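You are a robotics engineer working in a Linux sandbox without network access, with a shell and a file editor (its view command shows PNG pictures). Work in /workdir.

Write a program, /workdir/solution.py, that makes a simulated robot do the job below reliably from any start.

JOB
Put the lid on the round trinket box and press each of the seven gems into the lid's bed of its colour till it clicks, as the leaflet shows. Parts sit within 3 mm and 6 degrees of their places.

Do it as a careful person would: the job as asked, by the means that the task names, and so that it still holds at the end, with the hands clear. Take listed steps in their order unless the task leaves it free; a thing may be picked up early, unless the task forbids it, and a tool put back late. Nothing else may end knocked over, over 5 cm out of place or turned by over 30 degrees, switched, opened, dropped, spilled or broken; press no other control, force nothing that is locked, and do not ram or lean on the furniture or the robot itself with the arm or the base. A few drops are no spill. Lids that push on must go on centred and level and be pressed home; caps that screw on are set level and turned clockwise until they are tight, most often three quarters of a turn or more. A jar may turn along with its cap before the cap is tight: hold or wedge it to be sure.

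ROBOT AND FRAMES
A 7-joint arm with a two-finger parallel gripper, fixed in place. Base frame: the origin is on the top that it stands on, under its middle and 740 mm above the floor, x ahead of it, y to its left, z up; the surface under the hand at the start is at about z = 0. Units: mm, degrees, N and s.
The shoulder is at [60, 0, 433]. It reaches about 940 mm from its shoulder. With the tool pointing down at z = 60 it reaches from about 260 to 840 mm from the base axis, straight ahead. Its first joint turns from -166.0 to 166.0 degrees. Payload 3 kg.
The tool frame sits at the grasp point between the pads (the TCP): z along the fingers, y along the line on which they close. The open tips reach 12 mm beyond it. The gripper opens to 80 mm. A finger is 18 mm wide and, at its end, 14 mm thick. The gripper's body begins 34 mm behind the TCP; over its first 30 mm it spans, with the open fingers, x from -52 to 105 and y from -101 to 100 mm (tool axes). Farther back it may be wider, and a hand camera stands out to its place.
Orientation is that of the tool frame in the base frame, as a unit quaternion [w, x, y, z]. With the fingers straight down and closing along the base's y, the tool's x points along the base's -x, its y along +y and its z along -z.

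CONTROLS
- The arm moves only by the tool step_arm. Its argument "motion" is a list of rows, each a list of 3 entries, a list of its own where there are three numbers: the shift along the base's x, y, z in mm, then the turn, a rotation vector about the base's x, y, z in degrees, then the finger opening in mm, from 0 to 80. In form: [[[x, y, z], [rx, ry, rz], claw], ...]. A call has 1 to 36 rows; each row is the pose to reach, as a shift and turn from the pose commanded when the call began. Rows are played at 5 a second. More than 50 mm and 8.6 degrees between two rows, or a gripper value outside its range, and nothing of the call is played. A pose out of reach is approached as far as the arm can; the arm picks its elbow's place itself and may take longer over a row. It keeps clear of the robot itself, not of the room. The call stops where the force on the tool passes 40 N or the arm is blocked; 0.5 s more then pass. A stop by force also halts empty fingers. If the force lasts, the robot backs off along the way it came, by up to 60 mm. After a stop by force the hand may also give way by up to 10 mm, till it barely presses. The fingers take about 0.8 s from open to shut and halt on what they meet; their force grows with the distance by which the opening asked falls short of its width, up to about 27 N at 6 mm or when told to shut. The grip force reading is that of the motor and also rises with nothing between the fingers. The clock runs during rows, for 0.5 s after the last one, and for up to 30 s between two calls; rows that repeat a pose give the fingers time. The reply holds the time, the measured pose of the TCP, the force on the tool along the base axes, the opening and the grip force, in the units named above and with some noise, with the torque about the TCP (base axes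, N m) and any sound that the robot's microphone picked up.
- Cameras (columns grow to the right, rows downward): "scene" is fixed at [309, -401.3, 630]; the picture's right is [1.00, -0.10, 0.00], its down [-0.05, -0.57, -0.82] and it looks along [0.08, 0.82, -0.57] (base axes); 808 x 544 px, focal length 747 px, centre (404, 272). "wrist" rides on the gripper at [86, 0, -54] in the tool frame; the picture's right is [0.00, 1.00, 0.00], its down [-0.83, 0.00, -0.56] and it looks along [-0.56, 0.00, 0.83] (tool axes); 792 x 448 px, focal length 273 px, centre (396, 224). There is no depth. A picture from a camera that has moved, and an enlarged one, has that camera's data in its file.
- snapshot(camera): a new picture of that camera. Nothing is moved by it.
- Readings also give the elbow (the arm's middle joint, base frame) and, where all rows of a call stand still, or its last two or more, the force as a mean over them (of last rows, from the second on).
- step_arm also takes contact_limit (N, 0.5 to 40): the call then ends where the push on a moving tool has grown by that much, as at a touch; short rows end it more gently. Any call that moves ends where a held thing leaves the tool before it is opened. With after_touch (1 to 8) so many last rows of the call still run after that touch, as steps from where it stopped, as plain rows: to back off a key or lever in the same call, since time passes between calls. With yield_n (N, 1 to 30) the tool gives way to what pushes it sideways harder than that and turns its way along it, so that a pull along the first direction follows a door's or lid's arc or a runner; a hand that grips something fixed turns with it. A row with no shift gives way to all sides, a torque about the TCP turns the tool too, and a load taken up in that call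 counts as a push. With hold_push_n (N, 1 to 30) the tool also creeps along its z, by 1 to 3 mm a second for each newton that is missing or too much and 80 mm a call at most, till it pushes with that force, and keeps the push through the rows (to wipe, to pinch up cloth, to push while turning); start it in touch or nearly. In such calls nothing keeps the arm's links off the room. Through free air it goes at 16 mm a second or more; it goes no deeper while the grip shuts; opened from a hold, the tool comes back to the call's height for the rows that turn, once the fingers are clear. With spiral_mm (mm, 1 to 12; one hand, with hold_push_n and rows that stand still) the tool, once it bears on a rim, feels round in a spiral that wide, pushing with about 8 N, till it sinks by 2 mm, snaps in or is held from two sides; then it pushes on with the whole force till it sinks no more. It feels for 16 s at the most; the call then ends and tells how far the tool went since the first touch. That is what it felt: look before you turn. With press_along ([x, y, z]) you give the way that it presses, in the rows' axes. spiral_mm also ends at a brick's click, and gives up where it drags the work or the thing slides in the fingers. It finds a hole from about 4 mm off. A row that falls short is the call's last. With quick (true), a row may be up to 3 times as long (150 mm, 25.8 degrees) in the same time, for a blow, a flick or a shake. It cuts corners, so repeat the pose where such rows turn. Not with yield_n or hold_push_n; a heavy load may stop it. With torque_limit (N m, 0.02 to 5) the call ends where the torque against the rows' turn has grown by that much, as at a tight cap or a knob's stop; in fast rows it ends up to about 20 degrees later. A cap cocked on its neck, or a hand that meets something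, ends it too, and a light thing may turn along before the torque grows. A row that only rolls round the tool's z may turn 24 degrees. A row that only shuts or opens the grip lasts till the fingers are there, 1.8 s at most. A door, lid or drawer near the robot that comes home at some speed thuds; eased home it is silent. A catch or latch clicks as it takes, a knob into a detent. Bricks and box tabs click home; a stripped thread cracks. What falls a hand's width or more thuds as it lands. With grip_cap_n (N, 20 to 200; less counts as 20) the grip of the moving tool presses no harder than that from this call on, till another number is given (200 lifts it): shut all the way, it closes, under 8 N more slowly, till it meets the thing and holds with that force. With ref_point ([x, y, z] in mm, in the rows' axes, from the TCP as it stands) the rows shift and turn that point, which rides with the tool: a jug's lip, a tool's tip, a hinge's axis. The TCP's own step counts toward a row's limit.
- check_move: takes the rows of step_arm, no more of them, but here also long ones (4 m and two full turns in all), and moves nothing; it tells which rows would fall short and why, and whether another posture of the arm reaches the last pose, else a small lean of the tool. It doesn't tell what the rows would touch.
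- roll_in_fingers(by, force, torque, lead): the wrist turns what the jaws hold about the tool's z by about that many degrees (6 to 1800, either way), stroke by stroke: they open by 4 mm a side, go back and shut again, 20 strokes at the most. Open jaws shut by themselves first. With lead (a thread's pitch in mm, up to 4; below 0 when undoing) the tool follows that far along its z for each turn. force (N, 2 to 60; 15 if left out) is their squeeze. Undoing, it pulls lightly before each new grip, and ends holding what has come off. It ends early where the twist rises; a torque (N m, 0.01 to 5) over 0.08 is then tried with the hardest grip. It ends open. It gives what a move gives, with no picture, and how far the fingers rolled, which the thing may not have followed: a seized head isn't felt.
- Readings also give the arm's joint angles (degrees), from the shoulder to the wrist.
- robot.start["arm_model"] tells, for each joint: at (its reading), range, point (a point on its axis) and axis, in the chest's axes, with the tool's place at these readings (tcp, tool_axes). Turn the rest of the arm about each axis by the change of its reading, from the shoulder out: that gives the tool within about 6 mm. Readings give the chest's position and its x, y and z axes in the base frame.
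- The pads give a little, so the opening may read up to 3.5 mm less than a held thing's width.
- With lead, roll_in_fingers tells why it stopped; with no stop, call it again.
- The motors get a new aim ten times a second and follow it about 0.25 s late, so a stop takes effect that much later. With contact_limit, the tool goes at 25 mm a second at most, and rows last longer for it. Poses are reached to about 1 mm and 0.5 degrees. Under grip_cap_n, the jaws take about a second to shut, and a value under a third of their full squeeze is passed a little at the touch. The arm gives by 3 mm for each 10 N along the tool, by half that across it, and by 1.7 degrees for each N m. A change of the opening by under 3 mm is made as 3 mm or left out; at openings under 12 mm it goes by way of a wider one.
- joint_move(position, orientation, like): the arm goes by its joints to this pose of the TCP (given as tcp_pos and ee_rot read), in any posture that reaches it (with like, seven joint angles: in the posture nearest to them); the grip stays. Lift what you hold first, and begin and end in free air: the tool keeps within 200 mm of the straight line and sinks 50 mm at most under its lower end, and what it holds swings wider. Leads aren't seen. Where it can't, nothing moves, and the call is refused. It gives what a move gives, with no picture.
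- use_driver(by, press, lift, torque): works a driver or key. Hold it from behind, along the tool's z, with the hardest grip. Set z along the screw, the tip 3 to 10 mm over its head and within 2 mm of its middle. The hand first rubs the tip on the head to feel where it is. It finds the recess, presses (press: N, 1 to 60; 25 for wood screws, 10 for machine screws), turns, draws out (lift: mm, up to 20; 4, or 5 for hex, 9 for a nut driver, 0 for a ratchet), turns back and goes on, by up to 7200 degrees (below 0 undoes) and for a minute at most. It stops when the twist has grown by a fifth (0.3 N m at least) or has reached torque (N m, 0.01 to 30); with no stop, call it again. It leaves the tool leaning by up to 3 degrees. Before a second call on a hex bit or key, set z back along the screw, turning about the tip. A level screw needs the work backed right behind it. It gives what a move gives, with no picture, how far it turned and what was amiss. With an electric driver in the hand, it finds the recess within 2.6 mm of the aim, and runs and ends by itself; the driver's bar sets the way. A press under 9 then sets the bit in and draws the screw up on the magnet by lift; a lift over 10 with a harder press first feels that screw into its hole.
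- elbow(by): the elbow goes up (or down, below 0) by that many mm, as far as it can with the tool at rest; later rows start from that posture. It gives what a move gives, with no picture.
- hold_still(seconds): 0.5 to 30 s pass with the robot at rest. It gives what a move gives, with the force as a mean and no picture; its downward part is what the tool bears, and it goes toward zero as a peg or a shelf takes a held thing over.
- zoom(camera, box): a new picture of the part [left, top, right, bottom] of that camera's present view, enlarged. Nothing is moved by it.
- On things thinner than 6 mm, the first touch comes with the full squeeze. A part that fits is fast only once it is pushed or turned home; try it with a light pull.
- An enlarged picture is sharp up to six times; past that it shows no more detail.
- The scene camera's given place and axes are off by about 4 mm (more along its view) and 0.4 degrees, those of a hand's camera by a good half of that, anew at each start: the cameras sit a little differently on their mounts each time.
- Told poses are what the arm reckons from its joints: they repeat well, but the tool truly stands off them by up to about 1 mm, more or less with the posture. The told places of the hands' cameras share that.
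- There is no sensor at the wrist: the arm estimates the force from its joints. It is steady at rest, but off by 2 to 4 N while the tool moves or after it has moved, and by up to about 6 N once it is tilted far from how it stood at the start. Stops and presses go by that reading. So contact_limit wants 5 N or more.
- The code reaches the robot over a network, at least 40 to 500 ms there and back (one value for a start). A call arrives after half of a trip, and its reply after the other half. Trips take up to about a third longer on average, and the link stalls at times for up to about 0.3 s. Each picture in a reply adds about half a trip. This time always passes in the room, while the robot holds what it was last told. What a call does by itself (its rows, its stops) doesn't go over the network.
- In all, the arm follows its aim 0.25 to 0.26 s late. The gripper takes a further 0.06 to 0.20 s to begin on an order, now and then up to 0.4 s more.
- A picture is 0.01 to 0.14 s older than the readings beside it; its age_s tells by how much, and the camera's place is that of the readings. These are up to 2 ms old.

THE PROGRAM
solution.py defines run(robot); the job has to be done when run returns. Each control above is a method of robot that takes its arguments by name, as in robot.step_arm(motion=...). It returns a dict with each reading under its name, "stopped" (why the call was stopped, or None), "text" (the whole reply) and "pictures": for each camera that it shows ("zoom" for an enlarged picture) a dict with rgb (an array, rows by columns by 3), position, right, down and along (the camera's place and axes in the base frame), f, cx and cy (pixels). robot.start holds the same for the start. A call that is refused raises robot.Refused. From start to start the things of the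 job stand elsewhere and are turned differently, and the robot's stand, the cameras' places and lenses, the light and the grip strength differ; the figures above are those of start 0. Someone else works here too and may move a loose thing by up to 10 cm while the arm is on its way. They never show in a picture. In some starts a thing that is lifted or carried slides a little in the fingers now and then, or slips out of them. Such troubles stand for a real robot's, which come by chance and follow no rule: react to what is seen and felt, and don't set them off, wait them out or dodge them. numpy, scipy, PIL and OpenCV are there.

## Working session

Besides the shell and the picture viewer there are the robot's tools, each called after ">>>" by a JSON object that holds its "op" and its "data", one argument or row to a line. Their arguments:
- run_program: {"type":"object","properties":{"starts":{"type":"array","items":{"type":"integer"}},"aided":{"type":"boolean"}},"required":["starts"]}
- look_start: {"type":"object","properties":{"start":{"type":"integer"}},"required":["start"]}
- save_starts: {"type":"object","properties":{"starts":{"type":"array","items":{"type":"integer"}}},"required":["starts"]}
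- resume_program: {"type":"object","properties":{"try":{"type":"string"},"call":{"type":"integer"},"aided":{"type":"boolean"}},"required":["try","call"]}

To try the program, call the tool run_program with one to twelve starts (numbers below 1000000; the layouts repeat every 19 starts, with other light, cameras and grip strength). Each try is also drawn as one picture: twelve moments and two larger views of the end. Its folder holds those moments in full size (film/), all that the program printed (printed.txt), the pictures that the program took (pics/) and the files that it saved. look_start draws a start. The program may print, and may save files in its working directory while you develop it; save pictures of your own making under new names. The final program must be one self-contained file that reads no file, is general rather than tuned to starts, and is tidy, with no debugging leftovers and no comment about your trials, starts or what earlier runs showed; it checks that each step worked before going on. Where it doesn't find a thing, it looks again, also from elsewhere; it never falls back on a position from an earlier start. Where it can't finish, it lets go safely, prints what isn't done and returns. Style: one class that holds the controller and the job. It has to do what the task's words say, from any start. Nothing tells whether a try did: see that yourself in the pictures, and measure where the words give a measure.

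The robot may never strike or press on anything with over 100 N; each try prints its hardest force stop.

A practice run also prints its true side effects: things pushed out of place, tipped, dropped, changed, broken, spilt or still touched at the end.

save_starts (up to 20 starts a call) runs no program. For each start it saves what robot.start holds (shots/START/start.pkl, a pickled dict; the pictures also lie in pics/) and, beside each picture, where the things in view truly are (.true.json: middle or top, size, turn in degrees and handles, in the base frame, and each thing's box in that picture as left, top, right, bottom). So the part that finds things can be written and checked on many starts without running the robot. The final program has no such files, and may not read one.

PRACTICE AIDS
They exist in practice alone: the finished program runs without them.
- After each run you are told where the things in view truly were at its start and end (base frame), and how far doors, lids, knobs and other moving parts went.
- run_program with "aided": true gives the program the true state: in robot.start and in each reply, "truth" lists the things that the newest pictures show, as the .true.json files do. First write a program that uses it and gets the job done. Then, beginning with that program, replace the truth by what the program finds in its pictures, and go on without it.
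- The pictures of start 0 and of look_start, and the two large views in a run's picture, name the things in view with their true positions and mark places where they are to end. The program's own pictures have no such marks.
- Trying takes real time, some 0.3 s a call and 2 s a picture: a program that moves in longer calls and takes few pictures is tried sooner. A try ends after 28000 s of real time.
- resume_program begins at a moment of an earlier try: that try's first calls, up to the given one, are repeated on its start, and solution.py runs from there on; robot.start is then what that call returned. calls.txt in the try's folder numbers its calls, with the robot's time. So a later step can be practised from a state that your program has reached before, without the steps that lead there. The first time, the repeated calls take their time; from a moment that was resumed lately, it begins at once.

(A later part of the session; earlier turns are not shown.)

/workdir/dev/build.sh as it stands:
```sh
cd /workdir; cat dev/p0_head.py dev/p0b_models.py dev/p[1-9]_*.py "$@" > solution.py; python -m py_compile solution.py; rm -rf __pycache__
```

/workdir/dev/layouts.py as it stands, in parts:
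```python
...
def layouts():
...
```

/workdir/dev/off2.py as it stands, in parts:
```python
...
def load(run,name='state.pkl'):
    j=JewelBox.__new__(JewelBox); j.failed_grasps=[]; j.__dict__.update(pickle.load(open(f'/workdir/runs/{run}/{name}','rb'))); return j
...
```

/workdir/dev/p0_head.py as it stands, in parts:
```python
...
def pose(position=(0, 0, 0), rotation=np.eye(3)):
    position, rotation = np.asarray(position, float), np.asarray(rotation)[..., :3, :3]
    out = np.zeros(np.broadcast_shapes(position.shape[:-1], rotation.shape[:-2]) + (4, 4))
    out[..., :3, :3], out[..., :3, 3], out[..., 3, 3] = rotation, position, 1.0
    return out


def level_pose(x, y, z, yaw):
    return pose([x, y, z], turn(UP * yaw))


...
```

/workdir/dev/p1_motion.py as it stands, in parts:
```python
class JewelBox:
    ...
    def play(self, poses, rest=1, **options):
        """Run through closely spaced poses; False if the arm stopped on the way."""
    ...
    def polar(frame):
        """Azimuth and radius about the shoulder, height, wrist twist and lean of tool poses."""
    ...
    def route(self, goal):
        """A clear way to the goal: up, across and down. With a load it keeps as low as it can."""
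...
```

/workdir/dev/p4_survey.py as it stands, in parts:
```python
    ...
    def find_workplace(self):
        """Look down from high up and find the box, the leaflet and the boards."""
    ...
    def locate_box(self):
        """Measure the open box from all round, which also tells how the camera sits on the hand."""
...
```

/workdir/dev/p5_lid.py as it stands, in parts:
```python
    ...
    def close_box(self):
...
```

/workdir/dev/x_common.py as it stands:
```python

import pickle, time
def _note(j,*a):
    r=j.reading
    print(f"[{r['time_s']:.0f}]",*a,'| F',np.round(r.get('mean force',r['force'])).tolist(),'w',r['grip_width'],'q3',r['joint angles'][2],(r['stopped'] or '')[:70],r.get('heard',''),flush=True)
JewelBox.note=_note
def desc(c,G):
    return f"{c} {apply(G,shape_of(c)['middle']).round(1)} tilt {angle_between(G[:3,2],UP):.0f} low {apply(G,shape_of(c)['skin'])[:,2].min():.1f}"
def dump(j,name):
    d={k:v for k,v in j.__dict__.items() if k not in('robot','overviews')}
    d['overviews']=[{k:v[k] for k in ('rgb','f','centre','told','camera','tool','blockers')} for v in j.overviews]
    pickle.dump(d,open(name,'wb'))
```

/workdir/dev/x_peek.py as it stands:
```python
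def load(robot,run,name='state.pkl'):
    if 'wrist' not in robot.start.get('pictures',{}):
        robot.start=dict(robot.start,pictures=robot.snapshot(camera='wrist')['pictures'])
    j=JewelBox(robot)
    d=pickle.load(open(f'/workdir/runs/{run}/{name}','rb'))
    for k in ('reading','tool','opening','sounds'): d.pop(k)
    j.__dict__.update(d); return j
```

```bash
cd /workdir; head -c 6000 runs/016_start22/printed.txt | cut -c1-260; echo; grep -c STOP runs/016_start22/printed.txt; cut -c1-150 runs/016_start27/printed.txt | grep -E "==|put_down|STOP|took|missed|recogn" | head -70
```

```text
True True [ 190.3 -455.4   -0. ] [-0.2  1.2  0. ] 34.2
[42] lid at [ 194.2 -230.1   23.8] [  0.1  -0.2 -96.6] | F [-0.0, 0.0, -0.0] w 80.1 q3 22.5  
[42] take_lid 9 21.619334547650297 0.31265531726038487 | F [-0.0, 0.0, -0.0] w 80.1 q3 22.5  
[47] confirm_lid 0.83 [ 0.4 -0.1  0. ] [-0.1  0.2 -0. ] | F [-1.0, -1.0, -0.0] w 56.0 q3 -16.3  
[55] STOP [ 194. -268.   79.] ['stopped in row 5: the held thing left the tool; the commanded pose is now the measured one'] | F [-1.0, -0.0, -2.0] w 0.0 q3 -13.0 stopped in row 5: the held thing left the tool; the commanded pose is  
[92] lid at [ 195.9 -244.5   23.8] [  0.1  -0.1 -96.6] | F [0.0, 0.0, -0.0] w 79.8 q3 27.8  
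[92] take_lid 9 21.659917483153656 0.30405931067060216 | F [0.0, 0.0, -0.0] w 79.8 q3 27.8  
[99] confirm_lid 0.83 [ 0.3 -0.4  0. ] [-0.1  0.1  0. ] | F [0.0, -1.0, 0.0] w 55.7 q3 -15.1  
[110] box 0.05 [-0.6  0.7  0. ] | F [1.0, 0.0, -5.0] w 26.9 q3 15.3  
[128] STOP [ 225. -362.  198.] ['out of reach, approached as far as the arm can: row 8 (row 8: joint 5, 6 at its end (1 is at the shoulder); short by 29.0 mm and 3.0 degrees)'] | F [0.0, 2.0, -0.0] w 80.1 q3 20.9  
[129] STOP [ 228. -370.  196.] ['out of reach, approached as far as the arm can: row 1 (row 1: joint 5, 6 at its end (1 is at the shoulder); short by 22.0 mm and 3.0 degrees)'] | F [0.0, 1.0, -1.0] w 80.1 q3 21.3  
[130] STOP [ 227. -372.  195.] ['out of reach, approached as far as the arm can: row 1 (row 1: joint 5, 6 at its end (1 is at the shoulder); short by 26.0 mm and 6.0 degrees)'] | F [0.0, 1.0, -0.0] w 80.1 q3 21.2  
[131] STOP [ 222. -380.  198.] ['out of reach, approached as far as the arm can: row 3 (row 3: joint 5, 6 at its end (1 is at the shoulder); short by 12.0 mm and 6.0 degrees)'] | F [0.0, 1.0, -1.0] w 80.1 q3 20.5  
[132] STOP [ 221. -378.  206.] ['out of reach, approached as far as the arm can: row 1 (row 1: joint 5, 6 at its end (1 is at the shoulder); short by 12.0 mm and 1.0 degrees)'] | F [-0.0, -0.0, -1.0] w 80.1 q3 21.3  
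[133] STOP [ 213. -385.  205.] ['out of reach, approached as far as the arm can: row 1 (row 1: joint 5, 6 at its end (1 is at the shoulder); short by 22.0 mm and 3.0 degrees)'] | F [1.0, 1.0, 0.0] w 80.1 q3 21.5  
[135] STOP [ 207. -396.  203.] ['out of reach, approached as far as the arm can: row 3 (row 3: joint 5, 6 at its end (1 is at the shoulder); short by 4.0 mm and 4.0 degrees)'] | F [0.0, 2.0, -1.0] w 80.1 q3 20.6  
[136] STOP [ 208. -394.  210.] ['out of reach, approached as far as the arm can: row 1 (row 1: joint 5, 6 at its end (1 is at the shoulder); short by 9.0 mm and 1.0 degrees)'] | F [-0.0, 0.0, -1.0] w 80.1 q3 21.2  
[137] STOP [ 196. -400.  207.] ['out of reach, approached as far as the arm can: row 4 (row 4: joint 5, 6 at its end (1 is at the shoulder); short by 3.0 mm and 4.0 degrees)'] | F [1.0, 0.0, 1.0] w 80.1 q3 21.4  
[138] STOP [ 198. -406.  206.] ['out of reach, approached as far as the arm can: row 2 (row 2: joint 5, 6 at its end (1 is at the shoulder); short by 4.0 mm and 3.0 degrees)'] | F [0.0, -1.0, -0.0] w 80.1 q3 20.1  
[140] STOP [ 201. -413.  204.] ['out of reach, approached as far as the arm can: row 2 (row 2: joint 5, 6 at its end (1 is at the shoulder); short by 11.0 mm and 7.0 degrees)'] | F [2.0, -0.0, 1.0] w 80.1 q3 22.0  
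[141] STOP [ 205. -432.  202.] ['out of reach, approached as far as the arm can: row 4 (row 4: joint 6, 7 at its end (1 is at the shoulder); short by 5.0 mm and 4.0 degrees)'] | F [-0.0, 0.0, -1.0] w 80.1 q3 20.9  
[142] STOP [ 205. -432.  211.] ['out of reach, approached as far as the arm can: row 1 (row 1: joint 6, 7 at its end (1 is at the shoulder); short by 22.0 mm and 1.0 degrees)'] | F [1.0, 0.0, -2.0] w 80.1 q3 21.7  
[143] STOP [ 205. -430.  216.] ['out of reach, approached as far as the arm can: row 1 (row 1: joint 6, 7 at its end (1 is at the shoulder); short by 32.0 mm and 0.0 degrees)'] | F [1.0, 0.0, -2.0] w 80.1 q3 21.7  
[144] STOP [ 204. -430.  224.] ['out of reach, approached as far as the arm can: row 1 (row 1: joint 6, 7 at its end (1 is at the shoulder); short by 31.0 mm and 1.0 degrees)'] | F [0.0, 0.0, -2.0] w 80.1 q3 22.4  
[145] STOP [ 204. -428.  234.] ['out of reach, approached as far as the arm can: row 1 (row 1: joint 6, 7 at its end (1 is at the shoulder); short by 24.0 mm and 1.0 degrees)'] | F [2.0, -0.0, -2.0] w 80.1 q3 23.2  
[146] STOP [ 204. -427.  242.] ['out of reach, approached as far as the arm can: row 1 (row 1: joint 6, 7 at its end (1 is at the shoulder); short by 22.0 mm and 1.0 degrees)'] | F [2.0, -1.0, -1.0] w 80.1 q3 23.8  
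[147] STOP [ 204. -426.  246.] ['out of reach, approached as far as the arm can: row 1 (row 1: joint 6, 7 at its end (1 is at the shoulder); short by 28.0 mm and 0.0 degrees)'] | F [2.0, -2.0, -2.0] w 80.1 q3 24.2  
[148] STOP [ 204. -427.  244.] ['out of reach, approached as far as the arm can: row 1 (row 1: joint 6, 7 at its end (1 is at the shoulder); short by 4.0 mm and 4.0 degrees)'] | F [0.0, -1.0, -1.0] w 80.1 q3 28.0  
[149] STOP [ 205. -428.  243.] ['out of reach, approached as far as the arm can: row 1 (row 1: joint 6, 7 at its end (1 is at the shoulder); short by 11.0 mm and 5.0 degrees)'] | F [0.0, 0.0, -0.0] w 80.1 q3 29.5  
[150] STOP [ 206. -431.  242.] ['out of reach, approached as far as the arm can: row 1 (row 1: joint 6, 7 at its end (1 is at the shoulder); short by 5.0 mm and 4.0 degrees)'] | F [0.0, 0.0, -0.0] w 80.1 q3 31.5  
[152] STOP [ 204. -431.  241.] ['out of reach, approached as far as the arm can: row 1 (row 1: joint 6, 7 at its end (1 is at the shoulder); short by 8.0 mm and 5.0 degrees)'] | F [1.0, -0.0, -1.0] w 80.1 q3 33.4  
[154] STOP [ 203. -432.  240.] ['out of reach, approached as far as the arm can: row 1 (row 1: joint 6, 7 at its end (1 is at the shoulder); short by 7.0 mm and 5.0 degrees)'] | F [1.0, -0.0, -0.0] w 80.1 q3 35.0  
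[156] STOP [ 202. -430.  239.] ['out of reach, approached as far as the arm can: row 1 (row 1: joint 6, 7 at its end (1 is at the

807
[107] recognised green [ 605.5 -397.7   11.5] tilt 35 low 0.5 0.91 seen 2661 purity 0.93 3 | F [-1.0, 0.0, -0.0] w 79.9 q3 -22.9  
[118] recognised red [ 543.5 -376.9   13.9] tilt 1 low 6.3 0.92 seen 3424 purity 0.99 3 | F [-1.0, 0.0, 1.0] w 79.9 q3 16.0  
[129] recognised yellow [ 482.5 -507.1   14.2] tilt 0 low 6.7 0.82 seen 3476 purity 1.0 3 | F [-1.0, -2.0, 1.0] w 79.9 q3 -24.3  
[140] recognised purple [ 536.5 -437.1   14.1] tilt 1 low 6.5 0.91 seen 3416 purity 0.96 3 | F [-1.0, -1.0, 1.0] w 79.9 q3 7.2  
[151] recognised blue [ 500.3 -403.1   14. ] tilt 1 low 6.4 0.87 seen 3253 purity 1.0 3 | F [-1.0, -2.0, 0.0] w 79.9 q3 -23.2  
[161] recognised orange [ 459.8 -414.9   14.2] tilt 0 low 6.6 0.81 seen 3496 purity 0.96 3 | F [-2.0, -1.0, 0.0] w 79.9 q3 6.7  
[171] recognised pink [ 425.3 -446.    14.1] tilt 0 low 6.5 0.89 seen 2637 purity 0.99 3 | F [-0.0, -1.0, 0.0] w 79.9 q3 -24.8  
[171] == yellow [ 482.5 -507.1   14.2] tilt 0 low 6.7 cost 0 room 6.7 width 16.5 sink 0.0 slant 0 roll 0 seats True | F [-0.0, -1.0, 0.0] w 79.9 q3 -2
[182] took [-0.1 -0.4  0.1] | F [-1.0, -1.0, -0.0] w 15.3 q3 -1.9  
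[195] STOP [ 371. -310.   75.] ['stopped in row 8: it sank and bears again, or is held from two sides; the commanded pose is now the measured one'] | 
[199] == orange [ 459.8 -414.9   14.2] tilt 0 low 6.7 cost 0 room 5.9 width 16.5 sink 0.0 slant 0 roll 0 seats True | F [-1.0, -1.0, 0.0] w 24.1 q3 -1
[207] took [ 0.2 -0.4 -0.6] | F [0.0, -1.0, 2.0] w 15.3 q3 -9.1  
[222] == red [ 543.5 -376.9   13.9] tilt 0 low 6.4 cost 0 room 6.4 width 16.5 sink 0.0 slant 0 roll 0 seats True | F [-2.0, -3.0, -0.0] w 24.1 q3 -9.9
[232] took [ 0.2 -0.2  0.2] | F [-0.0, -0.0, 0.0] w 15.3 q3 4.7  
[249] == purple [ 536.5 -437.1   14.1] tilt 0 low 6.6 cost 0 room 6.6 width 16.5 sink 0.0 slant 0 roll 0 seats True | F [-0.0, -1.0, -0.0] w 24.1 q3 -
[258] took [ 0.5 -0.5  0.2] | F [-1.0, -1.0, 2.0] w 15.3 q3 -16.0  
[264] STOP [ 425. -299.  119.] ['stopped in row 18: the held thing left the tool; the commanded pose is now the measured one'] | F [-0.0, -1.0, -0.0] 
[287] recognised purple [ 453.2 -307.9    6.8] tilt 89 low 0.2 0.86 seen 1441 purity 0.79 3 | F [-1.0, -0.0, -0.0] w 79.9 q3 22.2  
[287] == purple [ 453.2 -307.9    6.8] tilt 90 low 0.3 cost 267 room 3.2 width 15.5 sink 0.0 slant 5 roll 0 seats False | F [-1.0, -0.0, -0.0] w 79.9 
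[296] took [ 0.3  0.5 -0.6] | F [-0.0, -1.0, 1.0] w 15.0 q3 24.6  
[297] put_down [ 249. -438.    0.] [-5.  0.] 151 220 2.0 tilt 90 | F [0.0, -1.0, -0.0] w 15.0 q3 27.8  
[318] recognised purple [ 252.1 -436.6    6.8] tilt 90 low 0.3 0.94 seen 1681 purity 0.92 3 | F [-2.0, -1.0, 0.0] w 79.9 q3 -10.7  
[318] == purple [ 252.1 -436.6    6.8] tilt 90 low 0.3 cost 194 room 1.5 width 24.8 sink 1.4 slant 10 roll 0 seats False | F [-2.0, -1.0, 0.0] w 79.9 
[327] took [-0.4 -0.4 -0.6] | F [-1.0, -1.0, 3.0] w 19.0 q3 5.4  
[328] put_down [ 249. -438.    0.] [50.  0.] 77 140 1.0 tilt 30 | F [-2.0, -1.0, -0.0] w 15.6 q3 5.6  
[349] recognised purple [ 253.1 -439.4    7.9] tilt 0 low 0.4 0.82 seen 3407 purity 0.97 3 | F [-1.0, -0.0, 1.0] w 79.9 q3 12.5  
[349] == purple [ 253.1 -439.4    7.9] tilt 0 low 0.4 cost 0 room 6.4 width 16.5 sink 0.0 slant 0 roll 0 seats True | F [-1.0, -0.0, 1.0] w 79.9 q3 12
[360] took [-0.2  0.4  0.5] | F [-1.0, -2.0, -0.0] w 15.3 q3 -3.5  
[380] == blue [ 500.3 -403.1   14. ] tilt 0 low 6.5 cost 0 room 6.5 width 16.5 sink 0.0 slant 0 roll 0 seats True | F [-1.0, 0.0, -1.0] w 24.1 q3 2.2 
[390] took [0.2 0.4 0. ] | F [-1.0, -1.0, 1.0] w 15.3 q3 -2.2  
[407] == green [ 605.5 -397.7   11.5] tilt 35 low 0.5 cost 140 room 3.2 width 16.5 sink 0.0 slant 9 roll 9 seats False | F [-0.0, -2.0, -0.0] w 24.1 q
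[422] recognised green [ 613.7 -394.9    6.9] tilt 90 low 0.4 0.93 seen 915 purity 0.82 3 | F [-1.0, -1.0, 1.0] w 79.9 q3 -13.8  
[422] == green [ 613.7 -394.9    6.9] tilt 90 low 0.4 cost 287 room 0.8 width 24.8 sink 1.4 slant 20 roll 0 seats False | F [-1.0, -1.0, 1.0] w 79.9 q
[433] took [-0.3  0.8 -1.1] | F [-0.0, -1.0, 1.0] w 23.8 q3 20.1  
[435] put_down [ 249. -438.    0.] [-20.   0.] 155 250 43.0 tilt 90 | F [-0.0, -1.0, 0.0] w 23.8 q3 20.6  
[457] recognised green [ 249.7 -436.6    6.9] tilt 90 low 0.4 0.95 seen 1488 purity 0.78 3 | F [-1.0, -2.0, -0.0] w 79.9 q3 -12.6  
[457] == green [ 249.7 -436.6    6.9] tilt 90 low 0.4 cost 185 room 1.6 width 24.8 sink 1.4 slant 20 roll 0 seats False | F [-1.0, -2.0, -0.0] w 79.9 
[464] took [ 0.3 -0.5 -1.2] | F [-3.0, -2.0, 0.0] w 23.8 q3 -12.4  
[466] put_down [ 249. -438.    0.] [50.  0.] 63 160 6.0 tilt 20 | F [-1.0, -1.0, -2.0] w 23.8 q3 -14.3  
[489] recognised green [ 246.9 -441.2    8.2] tilt 0 low 0.6 0.95 seen 3427 purity 0.94 3 | F [-1.0, -2.0, 1.0] w 79.9 q3 -20.0  
[489] == green [ 246.9 -441.2    8.2] tilt 0 low 0.7 cost 5 room 6.7 width 16.5 sink 0.0 slant 0 roll 0 seats True | F [-1.0, -2.0, 1.0] w 79.9 q3 -20
[496] took [-0.   0.2  0.3] | F [-1.0, -1.0, 0.0] w 15.3 q3 -14.3  
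[516] == pink [ 425.3 -446.    14.1] tilt 0 low 6.6 cost 0 room 6.6 width 16.5 sink 0.0 slant 0 roll 0 seats True | F [-1.0, -2.0, -1.0] w 24.1 q3 2.5
[526] took [-0.1 -0.2  0.2] | F [-2.0, -1.0, 1.0] w 15.3 q3 -8.6  
```

```bash
cd /workdir; ls runs/016_start22 | head; sed -n 45,75p runs/016_start22/calls.txt | cut -c1-300; python - <<'E'
import pickle
s=pickle.load(open('/workdir/shots/0/start.pkl','rb')) if __import__('os').path.exists('/workdir/shots/0/start.pkl') else None
print(s['arm_model'] if s else None)
print([k for k in s])
E
grep -n "joint_move" -r dev/*.py dev/old | head
```

```text
calls.txt
film
film.png
pics
printed.txt
solution.py
state.pkl
45 91.8 s zoom
46 96.7 s step_arm
47 98.7 s step_arm
48 99.0 s zoom
49 101.8 s step_arm
50 103.5 s step_arm
51 104.7 s step_arm
52 107.1 s step_arm
53 110.3 s step_arm
54 110.5 s zoom
55 111.8 s step_arm
56 115.4 s step_arm
57 119.6 s step_arm
58 121.6 s step_arm
59 123.4 s step_arm
60 127.9 s step_arm
61 128.8 s step_arm
62 129.8 s step_arm
63 131.2 s step_arm
64 132.2 s step_arm
65 133.2 s step_arm
66 134.6 s step_arm
67 135.6 s step_arm
68 137.2 s step_arm
69 138.4 s step_arm
70 139.7 s step_arm
71 141.2 s step_arm
72 142.2 s step_arm
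73 143.2 s step_arm
74 144.2 s step_arm
75 145.2 s step_arm
{'at': [22.24, 24.47, -0.72, 112.73, 0.46, 42.88, 21.28], 'range': [[-164.0, 164.0], [-99.0, 99.0], [-164.0, 164.0], [6.0, 174.0], [-164.0, 164.0], [-33.0, 179.0], [-209.0, 119.0]], 'point': [[60.0, 0.0, 0.0], [60.0, 0.0, 0.0], [181.2, 49.5, 287.7], [251.0, 77.0, 253.5], [550.4, 194.2, 27.8], [550.4, 194.2, 27.8], [632.3, 226.0, -79.3]], 'axis': [[0.0, 0.0, 1.0], [-0.3785, 0.9256, 0.0], [0.3834, 0.1568, 0.9102], [-0.3679, 0.9299, -0.0052], [0.6333, 0.2464, -0.7337], [-0.3624, 0.932, 0.0002], [-0.0013, -0.0003, -1.0]], 'slides': [False, False, False, False, False, False, False], 'tcp': [632.1, 226.0, -179.3], 'tool_axes': [[-1.0, 0.0006, 0.0013], [0.0006, 1.0, -0.0003], [-0.0013, -0.0003, -1.0]]}
['stopped', 'text', 'time_s', 'tcp_pos', 'ee_rot', 'force', 'ft_torque', 'grip_width', 'grasp_force', 'joint angles', 'elbow', 'chest position', 'chest axes', 'pictures', 'arm_model']
```

```bash
cd /workdir; cat > solution.py <<'E'
def run(robot):
    s=robot.start
    print({k:s[k] for k in ('tcp_pos','ee_rot','joint angles','elbow','text')})
E
ls runs/016_start22/pics | head -30; cat runs/016_start22/pics/012*.json | head -c 1200
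```

```text
000_scene.json
000_scene.png
000_wrist.json
000_wrist.png
005_wrist.json
005_wrist.png
009_wrist.json
009_wrist.png
012_zoom.json
012_zoom.png
014_zoom.json
014_zoom.png
018_zoom.json
018_zoom.png
020_zoom.json
020_zoom.png
023_zoom.json
023_zoom.png
025_zoom.json
025_zoom.png
029_zoom.json
029_zoom.png
042_zoom.json
042_zoom.png
046_zoom.json
046_zoom.png
049_zoom.json
049_zoom.png
053_zoom.json
053_zoom.png
{"position": [277.6, -391.3, 252.3], "right": [0.8741, -0.4858, 0.0038], "down": [-0.4032, -0.7211, 0.5635], "along": [-0.271, -0.494, -0.8262], "f": 765.3, "cx": 564.0, "cy": 378.0, "age_s": 0.023}
```

>>> {"op": "resume_program", "data": {
  "try": "016_start22",
  "call": 60
}}

```text
start 22: the program ran to its end; ended at 128 s after 0 calls; force stops 0; side effects: none; picture: runs/017_start22/film.png
truly, at the start (base frame, mm): round trinket box middle [190.0, -455.0, 25.0], turned -90.0 degrees; trinket box lid middle [194.0, -230.0, 26.0], turned -97.0 degrees; red teardrop gem middle [282.0, -674.0, 14.0], turned 96.0 degrees; orange teardrop gem middle [214.0, -582.0, 14.0], turned -72.0 degrees; yellow teardrop gem middle [162.0, -597.0, 14.0], turned -165.0 degrees; green teardrop gem middle [260.0, -617.0, 14.0], turned -44.0 degrees; blue teardrop gem middle [124.0, -597.0, 14.0], turned 83.0 degrees; purple teardrop gem middle [135.0, -712.0, 14.0], turned 44.0 degrees; round pink gem middle [120.0, -671.0, 14.0], turned 169.0 degrees
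truly, at the end (base frame, mm): round trinket box middle [112.0, -462.0, 25.0], turned -91.0 degrees; trinket box lid middle [195.0, -244.0, 26.0], turned -97.0 degrees; red teardrop gem middle [282.0, -674.0, 14.0], turned 96.0 degrees; orange teardrop gem middle [214.0, -582.0, 14.0], turned -72.0 degrees; yellow teardrop gem middle [162.0, -597.0, 14.0], turned -165.0 degrees; green teardrop gem middle [260.0, -617.0, 14.0], turned -44.0 degrees; blue teardrop gem middle [124.0, -597.0, 14.0], turned 83.0 degrees; purple teardrop gem middle [135.0, -712.0, 14.0], turned 44.0 degrees; round pink gem middle [120.0, -671.0, 14.0], turned 169.0 degrees; lid board middle [194.0, -230.0, 3.0], turned -97.0 degrees; jewelled box leaflet middle [459.0, -418.0, 133.0], turned -91.0 degrees; gem board middle [200.0, -645.0, 3.0], turned -90.0 degrees
{'tcp_pos': [224.7, -362.0, 198.3], 'ee_rot': [0.005, 0.813, 0.582, 0.002], 'joint angles': [-82.2, 25.9, 20.9, 123.3, 163.7, -32.7, -120.7], 'elbow': [116.9, -201.9, 684.1], 'text': "time_s: 127.9\ntcp_pos: [224.7, -362.0, 198.3]\nee_rot: [0.005, 0.813, 0.582, 0.002]\nforce: [0.3, 1.6, -0.4]\nft_torque: [-0.19, 0.09, -0.04]\ngrip_width: 80.1\ngrasp_force: 0.0\njoint angles: [-82.2, 25.9, 20.9, 123.3, 163.7, -32.7, -120.7]\nelbow: [116.9, -201.9, 684.1]\nout of reach, approached as far as the arm can: row 8 (row 8: joint 5, 6 at its end (1 is at the shoulder); short by 29.0 mm and 3.0 degrees)\njoints allow a turn about the tool's z of: [240.0, -90.0]\nchest position: [-0.1, -0.1, 433.2]\nchest axes: [[1.0, 0.0, 0.0], [0.0, 1.0, 0.0], [0.0, 0.0, 1.0]]"}
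```

```bash
cd /workdir; cat >> dev/x_common.py <<'E'
class Logged:
    def __init__(s,robot,limit=2500): s.r=robot; s.start=robot.start; s.Refused=robot.Refused; s.n=0; s.f=open('log.txt','w'); s.limit=limit
    def __getattr__(s,name):
        def call(**k):
            r=getattr(s.r,name)(**k); s.n+=1
            a={x:(y if x!='motion' else (len(y),np.round(y[-1][0]).tolist(),np.round(y[-1][1]).tolist(),y[-1][2])) for x,y in k.items()}
            if 'tcp_pos' in r:
                w,x,y,z=r['ee_rot']; T=pose(r['tcp_pos'],Rotation.from_quat([x,y,z,w]).as_matrix())
                print(s.n,r['time_s'],name,a,'->',r['tcp_pos'],'pol',JewelBox.polar(T)[[0,1,3,4,5]].round().astype(int).tolist(),'q',np.round(r['joint angles']).astype(int).tolist(),'w',r['grip_width'],'F',r['force'],(r['stopped'] or '')[:60],'REACH' if 'out of reach' in r['text'] else '',r.get('heard',''),file=s.f,flush=True)
                if r['time_s']>s.limit: raise RuntimeError('too long')
            return r
        return call
E
cat > dev/x_t.py <<'E'
def run(robot):
    j=JewelBox(Logged(robot,135)); t0=time.time()
    print(j.find_workplace(),j.locate_box(),j.box[:3,3].round(1),j.mount_error[:3,3].round(1),j.reading['time_s'])
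    try: print('closed',j.close_box())
    except RuntimeError: pass
E
sh dev/build.sh dev/x_common.py dev/x_t.py
```

```text
(no output)
```

>>> {"op": "resume_program", "data": {
  "try": "016_start22",
  "call": 0
}}

```text
refused: call: 1 to 1082 in that try
```

>>> {"op": "run_program", "data": {
  "starts": [22],
  "aided": true
}}

```text
start 22: the program ran to its end; ended at 86 s after 43 calls; force stops 0; side effects: none; picture: runs/018_start22/film.png
truly, at the start (base frame, mm): round trinket box middle [190.0, -455.0, 25.0], turned -90.0 degrees; trinket box lid middle [194.0, -230.0, 26.0], turned -97.0 degrees; red teardrop gem middle [282.0, -674.0, 14.0], turned 96.0 degrees; orange teardrop gem middle [214.0, -582.0, 14.0], turned -72.0 degrees; yellow teardrop gem middle [162.0, -597.0, 14.0], turned -165.0 degrees; green teardrop gem middle [260.0, -617.0, 14.0], turned -44.0 degrees; blue teardrop gem middle [124.0, -597.0, 14.0], turned 83.0 degrees; purple teardrop gem middle [135.0, -712.0, 14.0], turned 44.0 degrees; round pink gem middle [120.0, -671.0, 14.0], turned 169.0 degrees
truly, at the end (base frame, mm): round trinket box middle [190.0, -455.0, 25.0], turned -90.0 degrees; trinket box lid middle [190.0, -456.0, 63.0], turned -90.0 degrees; red teardrop gem middle [282.0, -674.0, 14.0], turned 96.0 degrees; orange teardrop gem middle [214.0, -582.0, 14.0], turned -72.0 degrees; yellow teardrop gem middle [162.0, -597.0, 14.0], turned -165.0 degrees; green teardrop gem middle [260.0, -617.0, 14.0], turned -44.0 degrees; blue teardrop gem middle [124.0, -597.0, 14.0], turned 83.0 degrees; purple teardrop gem middle [135.0, -712.0, 14.0], turned 44.0 degrees; round pink gem middle [120.0, -671.0, 14.0],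 turned 169.0 degrees; gem board middle [200.0, -645.0, 3.0], turned -90.0 degrees; jewelled box leaflet middle [459.0, -418.0, 133.0], turned -91.0 degrees; lid board middle [194.0, -230.0, 3.0], turned -97.0 degrees
True True [ 190.3 -455.4   -0. ] [-0.2  1.3 -0. ] 33.8
[42] lid at [ 194.2 -230.1   23.8] [  0.1  -0.2 -96.6] | F [-0.0, -1.0, -0.0] w 80.1 q3 21.9  
[42] take_lid 9 21.69457129652808 0.3115463928616618 | F [-0.0, -1.0, -0.0] w 80.1 q3 21.9  
[47] confirm_lid 0.84 [ 0.4 -0.1 -0. ] [-0.1  0.2  0. ] | F [-1.0, -0.0, -0.0] w 56.0 q3 -17.1  
[59] box 0.99 [-0.1  0.  -0. ] | F [0.0, 0.0, -4.0] w 26.9 q3 15.6  
[59] confirm_lid 0.87 [-0.1  0.4  0.3] [ 0.  -0.  -0.2] | F [0.0, 0.0, -4.0] w 26.9 q3 15.6  
[65] lid touch [ 0.2 -0.1  0.3] | F [-1.0, 0.0, -3.0] w 26.9 q3 11.1 stopped in row 12: the force on the tool changed by as much as was ask 
[85] lid at [ 190.6 -456.2   60.4] [  0.    0.  -89.7] | F [1.0, -0.0, 0.0] w 80.1 q3 27.7  
closed True
```

```bash
cd /workdir; cat runs/018_start22/log.txt | sed -n 20,45p | cut -c1-220; cat > dev/x_t.py <<'E'
def run(robot):
    j=load(robot,'016_start22'); j.robot=Logged(robot,130)
    print(j.reading['joint angles'], j.tool[:3,3], j.polar(j.tool).round())
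    j.box=pose([190.3,-455.4,0]); j.lid=level_pose(195,-244,23.8,-97)
    goal=[]
    tr=j.travel
    def travel(g):
        print('goal',g[:3,3].round(),j.polar(g).round())
        way=j.route(g)
        for p in way:
            j.play([p],0); 
        raise RuntimeError
    j.travel=travel
    try: j.locate_box()
    except RuntimeError: pass
    print(open('log.txt').read())
E
sh dev/build.sh dev/x_common.py dev/x_peek.py dev/x_t.py
```

```text
31 62.0 step_arm {'motion': (7, [-0.0, 35.0, -8.0], [-0.0, -0.0, 0.0], 0.0)} -> [190.0, -455.2, 90.2] pol [-74, 473, -61, 0, 0] q [-92, 33, 13, 136, -31, 14, 39] w 26.9 F [1.2, -0.5, -4.2]   
32 65.1 step_arm {'motion': (15, [0.0, 0.0, -20.0], [0.0, -0.0, 0.0], 0.0), 'contact_limit': 7} -> [190.3, -455.2, 76.4] pol [-74, 473, -61, 0, 0] q [-91, 35, 11, 135, -32, 12, 39] w 26.9 F [-1.0, 0.4, -3.1] stopped in r
33 67.5 step_arm {'motion': (8, [0.0, 0.0, 0.0], [0.0, 0.0, -0.0], 0.0), 'hold_push_n': 22} -> [190.4, -455.7, 76.2] pol [-74, 474, -61, 0, 0] q [-90, 35, 11, 135, -32, 12, 39] w 26.9 F [-1.5, 5.0, 17.1]   
34 68.7 step_arm {'motion': (2, [0.0, 0.0, 3.0], [0.0, -0.0, -0.0], 0.0)} -> [190.4, -455.7, 76.2] pol [-74, 474, -61, 0, 0] q [-90, 35, 11, 135, -32, 12, 39] w 26.9 F [-0.5, 2.9, 9.7]   
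35 70.9 step_arm {'motion': (3, [0.0, 0.0, 0.0], [0.0, 0.0, -0.0], 54.9)} -> [190.6, -455.6, 76.2] pol [-74, 474, -61, 0, 0] q [-90, 35, 11, 136, -32, 12, 39] w 54.9 F [-1.1, 0.7, -0.2]   
36 72.7 step_arm {'motion': (5, [0.0, -0.0, 32.0], [0.0, -0.0, -0.0], 54.9)} -> [190.0, -454.8, 102.5] pol [-74, 473, -61, 0, 0] q [-93, 31, 14, 138, -29, 14, 37] w 54.9 F [-0.2, 1.1, -2.2]   
37 75.5 step_arm {'motion': (10, [46.0, -12.0, 107.0], [-0.0, 0.0, -29.0], 80.0)} -> [236.1, -467.2, 210.0] pol [-69, 499, -95, 0, 0] q [-95, 16, 24, 137, -13, 28, 59] w 80.1 F [-0.4, 1.0, -0.3]   
39 80.9 step_arm {'motion': (21, [-59.0, -1.0, -0.0], [-0.0, -0.0, 141.0], 80.0)} -> [177.0, -468.3, 209.9] pol [-76, 483, 54, 0, 0] q [-127, 20, 48, 140, -29, 30, -78] w 80.1 F [0.7, 0.5, 0.5]   
40 82.5 step_arm {'motion': (4, [-5.0, 0.0, -0.0], [-0.0, 0.0, 13.0], 80.0)} -> [172.2, -467.8, 210.0] pol [-77, 481, 68, 0, 0] q [-130, 20, 50, 140, -31, 31, -91] w 80.1 F [2.1, -0.5, 0.0]   
41 83.8 elbow {'by': 200} -> [172.2, -467.9, 209.9] pol [-77, 481, 68, 0, 0] q [-124, 18, 44, 140, -26, 29, -94] w 80.1 F [1.6, -1.1, -0.1]  REACH 
42 85.2 elbow {'by': 200} -> [172.1, -468.0, 209.6] pol [-77, 481, 68, 0, 0] q [-106, 14, 28, 141, -14, 27, -102] w 80.1 F [1.2, -0.5, 0.3]  REACH 
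```

>>> {"op": "resume_program", "data": {
  "try": "016_start22",
  "call": 59
}}

```text
start 22: the program crashed; ended at 129 s after 6 calls; force stops 0; side effects: none; picture: runs/019_start22/film.png
truly, at the start (base frame, mm): round trinket box middle [190.0, -455.0, 25.0], turned -90.0 degrees; trinket box lid middle [194.0, -230.0, 26.0], turned -97.0 degrees; red teardrop gem middle [282.0, -674.0, 14.0], turned 96.0 degrees; orange teardrop gem middle [214.0, -582.0, 14.0], turned -72.0 degrees; yellow teardrop gem middle [162.0, -597.0, 14.0], turned -165.0 degrees; green teardrop gem middle [260.0, -617.0, 14.0], turned -44.0 degrees; blue teardrop gem middle [124.0, -597.0, 14.0], turned 83.0 degrees; purple teardrop gem middle [135.0, -712.0, 14.0], turned 44.0 degrees; round pink gem middle [120.0, -671.0, 14.0], turned 169.0 degrees
truly, at the end (base frame, mm): round trinket box middle [112.0, -462.0, 25.0], turned -91.0 degrees; trinket box lid middle [195.0, -244.0, 26.0], turned -97.0 degrees; red teardrop gem middle [282.0, -674.0, 14.0], turned 96.0 degrees; orange teardrop gem middle [214.0, -582.0, 14.0], turned -72.0 degrees; yellow teardrop gem middle [162.0, -597.0, 14.0], turned -165.0 degrees; green teardrop gem middle [260.0, -617.0, 14.0], turned -44.0 degrees; blue teardrop gem middle [124.0, -597.0, 14.0], turned 83.0 degrees; purple teardrop gem middle [135.0, -712.0, 14.0], turned 44.0 degrees; round pink gem middle [120.0, -671.0, 14.0], turned 169.0 degrees; lid board middle [194.0, -230.0, 3.0], turned -97.0 degrees; jewelled box leaflet middle [459.0, -418.0, 133.0], turned -91.0 degrees; gem board middle [200.0, -645.0, 3.0], turned -90.0 degrees
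[-49.8, 30.5, -17.9, 166.6, -30.9, -18.7, 61.1] [ 194.8 -244.3   71.9] [-61. 279.  72. -81.  -0.  -0.]
goal [ 236. -467.  199.] [-69. 499. 199. -95.  -0.  -0.]
[128] STOP [ 195. -244.  152.] ["out of reach, approached as far as the arm can: row 1 (row 1: the arm would meet the robot's body; short by 14.0 mm and 0.0 degrees)"] | F [-0.0, 0.0, -1.0] w 80.1 q3 13.6  
[129] STOP [ 195. -244.  155.] ['out of reach, approached as far as the arm can: row 1 (row 1: joint 4 at its end (1 is at the shoulder); short by 44.0 mm and 0.0 degrees)'] | F [0.0, 0.0, -1.0] w 80.1 q3 24.6  
Traceback (most recent call last):
  File "solution.py", line 1328, in run
    try: j.locate_box()
         ~~~~~~~~~~~~^^
  File "solution.py", line 847, in locate_box
    views = self.looks(self.box[:3, 3] + UP * BOX_HEIGHT, 72, 230, [(110, 62), (190, 62), (270, 62), (340, 62)])
  File "solution.py", line 546, in looks
    views = [self.look(target, radius, side, elevation, distance) for side, elevation in stations]
             ~~~~~~~~~^^^^^^^^^^^^^^^^^^^^^^^^^^^^^^^^^^^^^^^^^^^
  File "solution.py", line 531, in look
    if self.travel(tool):
       ~~~~~~~~~~~^^^^^^
  File "solution.py", line 1325, in travel
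    j.play([p],0);
    ~~~~~~^^^^^^^
  File "solution.py", line 333, in play
    reply = self.take_reading(self.robot.step_arm(motion=rows, **options))
                              ~~~~~~~~~~~~~~~~~~~^^^^^^^^^^^^^^^^^^^^^^^^
  File "solution.py", line 1300, in call
    r=getattr(s.r,name)(**k); s.n+=1
Refused: row 1 steps farther than a row can; nothing moved
```

```bash
cd /workdir; cat dev/layouts.py; python - <<'E'
import json,glob
import numpy as np
seen={}
for d in sorted(glob.glob('/workdir/shots/*'),key=lambda s:int(s.split('/')[-1])):
    n=int(d.split('/')[-1]); T={}
    for f in glob.glob(d+'/**/*.true.json',recursive=True):
        t=json.load(open(f))
        for x in (t if isinstance(t,list) else t.get('things',[])): T[x['name']]=x
    if n==0: print(T['round trinket box'])
    g=lambda k: next((v for kk,v in T.get(k,{}).items() if 'turn' in kk),None)
    print(n,[g(k) for k in ('round trinket box','trinket box lid','gem board','lid board','jewelled box leaflet')])
E
```

```text
import json,glob,os,pickle
def layouts():
    L={}
    for f in glob.glob('/workdir/shots/*/pics/*.true.json'):
        s=int(f.split('/')[3])%19
        for t in json.load(open(f))['things']:
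            t.pop('box',None); L.setdefault(s,{})[t['name']]=t
    gb={2:(200,-595,-90),3:(200,-645,-90),5:(250,-595,-90),7:(100,-695,-90),8:(491,-421,-45),12:(645,150,0),18:(350,633,45)}
    lf={3:(459,-418,-91),5:(507,-415,-92),12:(450,407,-4),13:(466,-384,-97),18:(61,714,38),7:(350,-500,-90),16:(450,-400,-90)}
    for s,(x,y,a) in gb.items(): L[s].setdefault('gem board',dict(name='gem board',centre=[x,y,3],yaw=a))
    for s,(x,y,a) in lf.items(): L[s].setdefault('jewelled box leaflet',dict(name='jewelled box leaflet',centre=[x,y,133],yaw=a))
    return L
if __name__=='__main__':
    L=layouts(); print('LAYOUTS=',repr({k:[{a:t[a] for a in('name','centre','yaw','tilt') if a in t} for t in v.values() if 'yaw' in t] for k,v in L.items()}))
{'name': 'round trinket box', 'centre': [364.0, 350.0, 25.0], 'size': [132.0, 132.0, 50.0], 'yaw': 45.0, 'tilt': 0, 'foot_top_z': [0.0, 50.0], 'box': [336, 270, 440, 362]}
0 [None, None, None, None, None]
1 [None, None, None, None, None]
2 [None, None, None, None, None]
3 [None, None, None, None, None]
4 [None, None, None, None, None]
5 [None, None, None, None, None]
6 [None, None, None, None, None]
7 [None, None, None, None, None]
9 [None, None, None, None, None]
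10 [None, None, None, None, None]
11 [None, None, None, None, None]
12 [None, None, None, None, None]
13 [None, None, None, None, None]
14 [None, None, None, None, None]
15 [None, None, None, None, None]
16 [None, None, None, None, None]
17 [None, None, None, None, None]
18 [None, None, None, None, None]
19 [None, None, None, None, None]
20 [None, None, None, None, None]
27 [None, None, None, None, None]
46 [None, None, None, None, None]
```

```bash
cd /workdir; ls; ls looks 2>/dev/null | head -30; ls runs/016_start37/film
```

```text
dev
pics
runs
shots
solution.py
start0
view
00_0s.png
01_32s.png
02_59s.png
03_85s.png
04_110s.png
05_149s.png
06_197s.png
07_246s.png
08_310s.png
09_388s.png
10_482s.png
11_592s.png
```

```bash
cd /workdir; python - <<'E'
import sys; sys.path.insert(0,'dev')
from layouts import layouts
L=layouts()
for n in sorted(L):
    T=L[n]; print(n,[T.get(k,{}).get('yaw') for k in ('round trinket box','trinket box lid','gem board','lid board','jewelled box leaflet')], [T.get(k,{}).get('centre') for k in ('round trinket box','trinket box lid','gem board')])
E
grep -n "mark\|place" start0/pics/000_scene.json | head; ls pics view | head -40
```

```text
0 [45.0, 50.0, 45.0, 50.0, 38.0] [[364.0, 350.0, 25.0], [208.0, 197.0, 26.0], [491.0, 492.0, 3.0]]
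1 [-90.0, -72.0, -90.0, -72.0, -91.0] [[190.0, -455.0, 25.0], [208.0, -245.0, 26.0], [200.0, -645.0, 3.0]]
2 [-90.0, -96.0, -90, -96.0, -85.0] [[190.0, -405.0, 25.0], [192.0, -208.0, 26.0], [200, -595, 3]]
3 [-90.0, -96.0, -90, -96.0, -91] [[190.0, -455.0, 25.0], [194.0, -230.0, 26.0], [200, -645, 3]]
4 [-96.0, -77.0, -90.0, -77.0, -79.0] [[178.0, -487.0, 25.0], [144.0, -290.0, 26.0], [150.0, -695.0, 3.0]]
5 [-90.0, -101.0, -90, None, -92] [[240.0, -405.0, 25.0], [250.0, -151.0, 26.0], [250, -595, 3]]
6 [0.0, -9.0, 0.0, -9.0, -2.0] [[505.0, 90.0, 25.0], [303.0, 105.0, 26.0], [695.0, 100.0, 3.0]]
7 [-90.0, -93.0, -90, -93.0, -90] [[90.0, -505.0, 25.0], [87.0, -295.0, 26.0], [100, -695, 3]]
8 [-43.0, -49.0, -45, -49.0, -52.0] [[360.0, -263.0, 25.0], [202.0, -133.0, 26.0], [491, -421, 3]]
9 [-90.0, -92.0, -90.0, -92.0, -89.0] [[90.0, -405.0, 25.0], [97.0, -215.0, 26.0], [100.0, -595.0, 3.0]]
10 [-92.0, -89.0, -90.0, -89.0, -93.0] [[219.0, -381.0, 25.0], [208.0, -200.0, 26.0], [200.0, -595.0, 3.0]]
11 [45.0, 34.0, 45.0, 34.0, 51.0] [[293.0, 421.0, 25.0], [142.0, 284.0, 26.0], [421.0, 562.0, 3.0]]
12 [3.0, 18.0, 0, None, -4] [[448.0, 182.0, 25.0], [223.0, 141.0, 26.0], [645, 150, 3]]
13 [-90.0, -96.0, -90.0, -96.0, -97] [[190.0, -355.0, 25.0], [205.0, -156.0, 26.0], [200.0, -545.0, 3.0]]
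14 [-79.0, -103.0, -90.0, -103.0, -95.0] [[130.0, -442.0, 25.0], [102.0, -235.0, 26.0], [100.0, -645.0, 3.0]]
15 [-90.0, -109.0, -90.0, -109.0, -87.0] [[90.0, -505.0, 25.0], [103.0, -285.0, 26.0], [100.0, -695.0, 3.0]]
16 [-90.0, -101.0, -90.0, -101.0, -90] [[190.0, -405.0, 25.0], [200.0, -174.0, 26.0], [200.0, -595.0, 3.0]]
17 [-80.0, -80.0, -90.0, -80.0, -93.0] [[126.0, -437.0, 25.0], [106.0, -226.0, 26.0], [100.0, -645.0, 3.0]]
18 [45.0, 47.0, 45, None, 38] [[223.0, 491.0, 25.0], [46.0, 336.0, 26.0], [350, 633, 3]]
pics:

view:
a.png
b.png
m.png
m0.png
m1.png
m2.png
r024.png
r045.png
```

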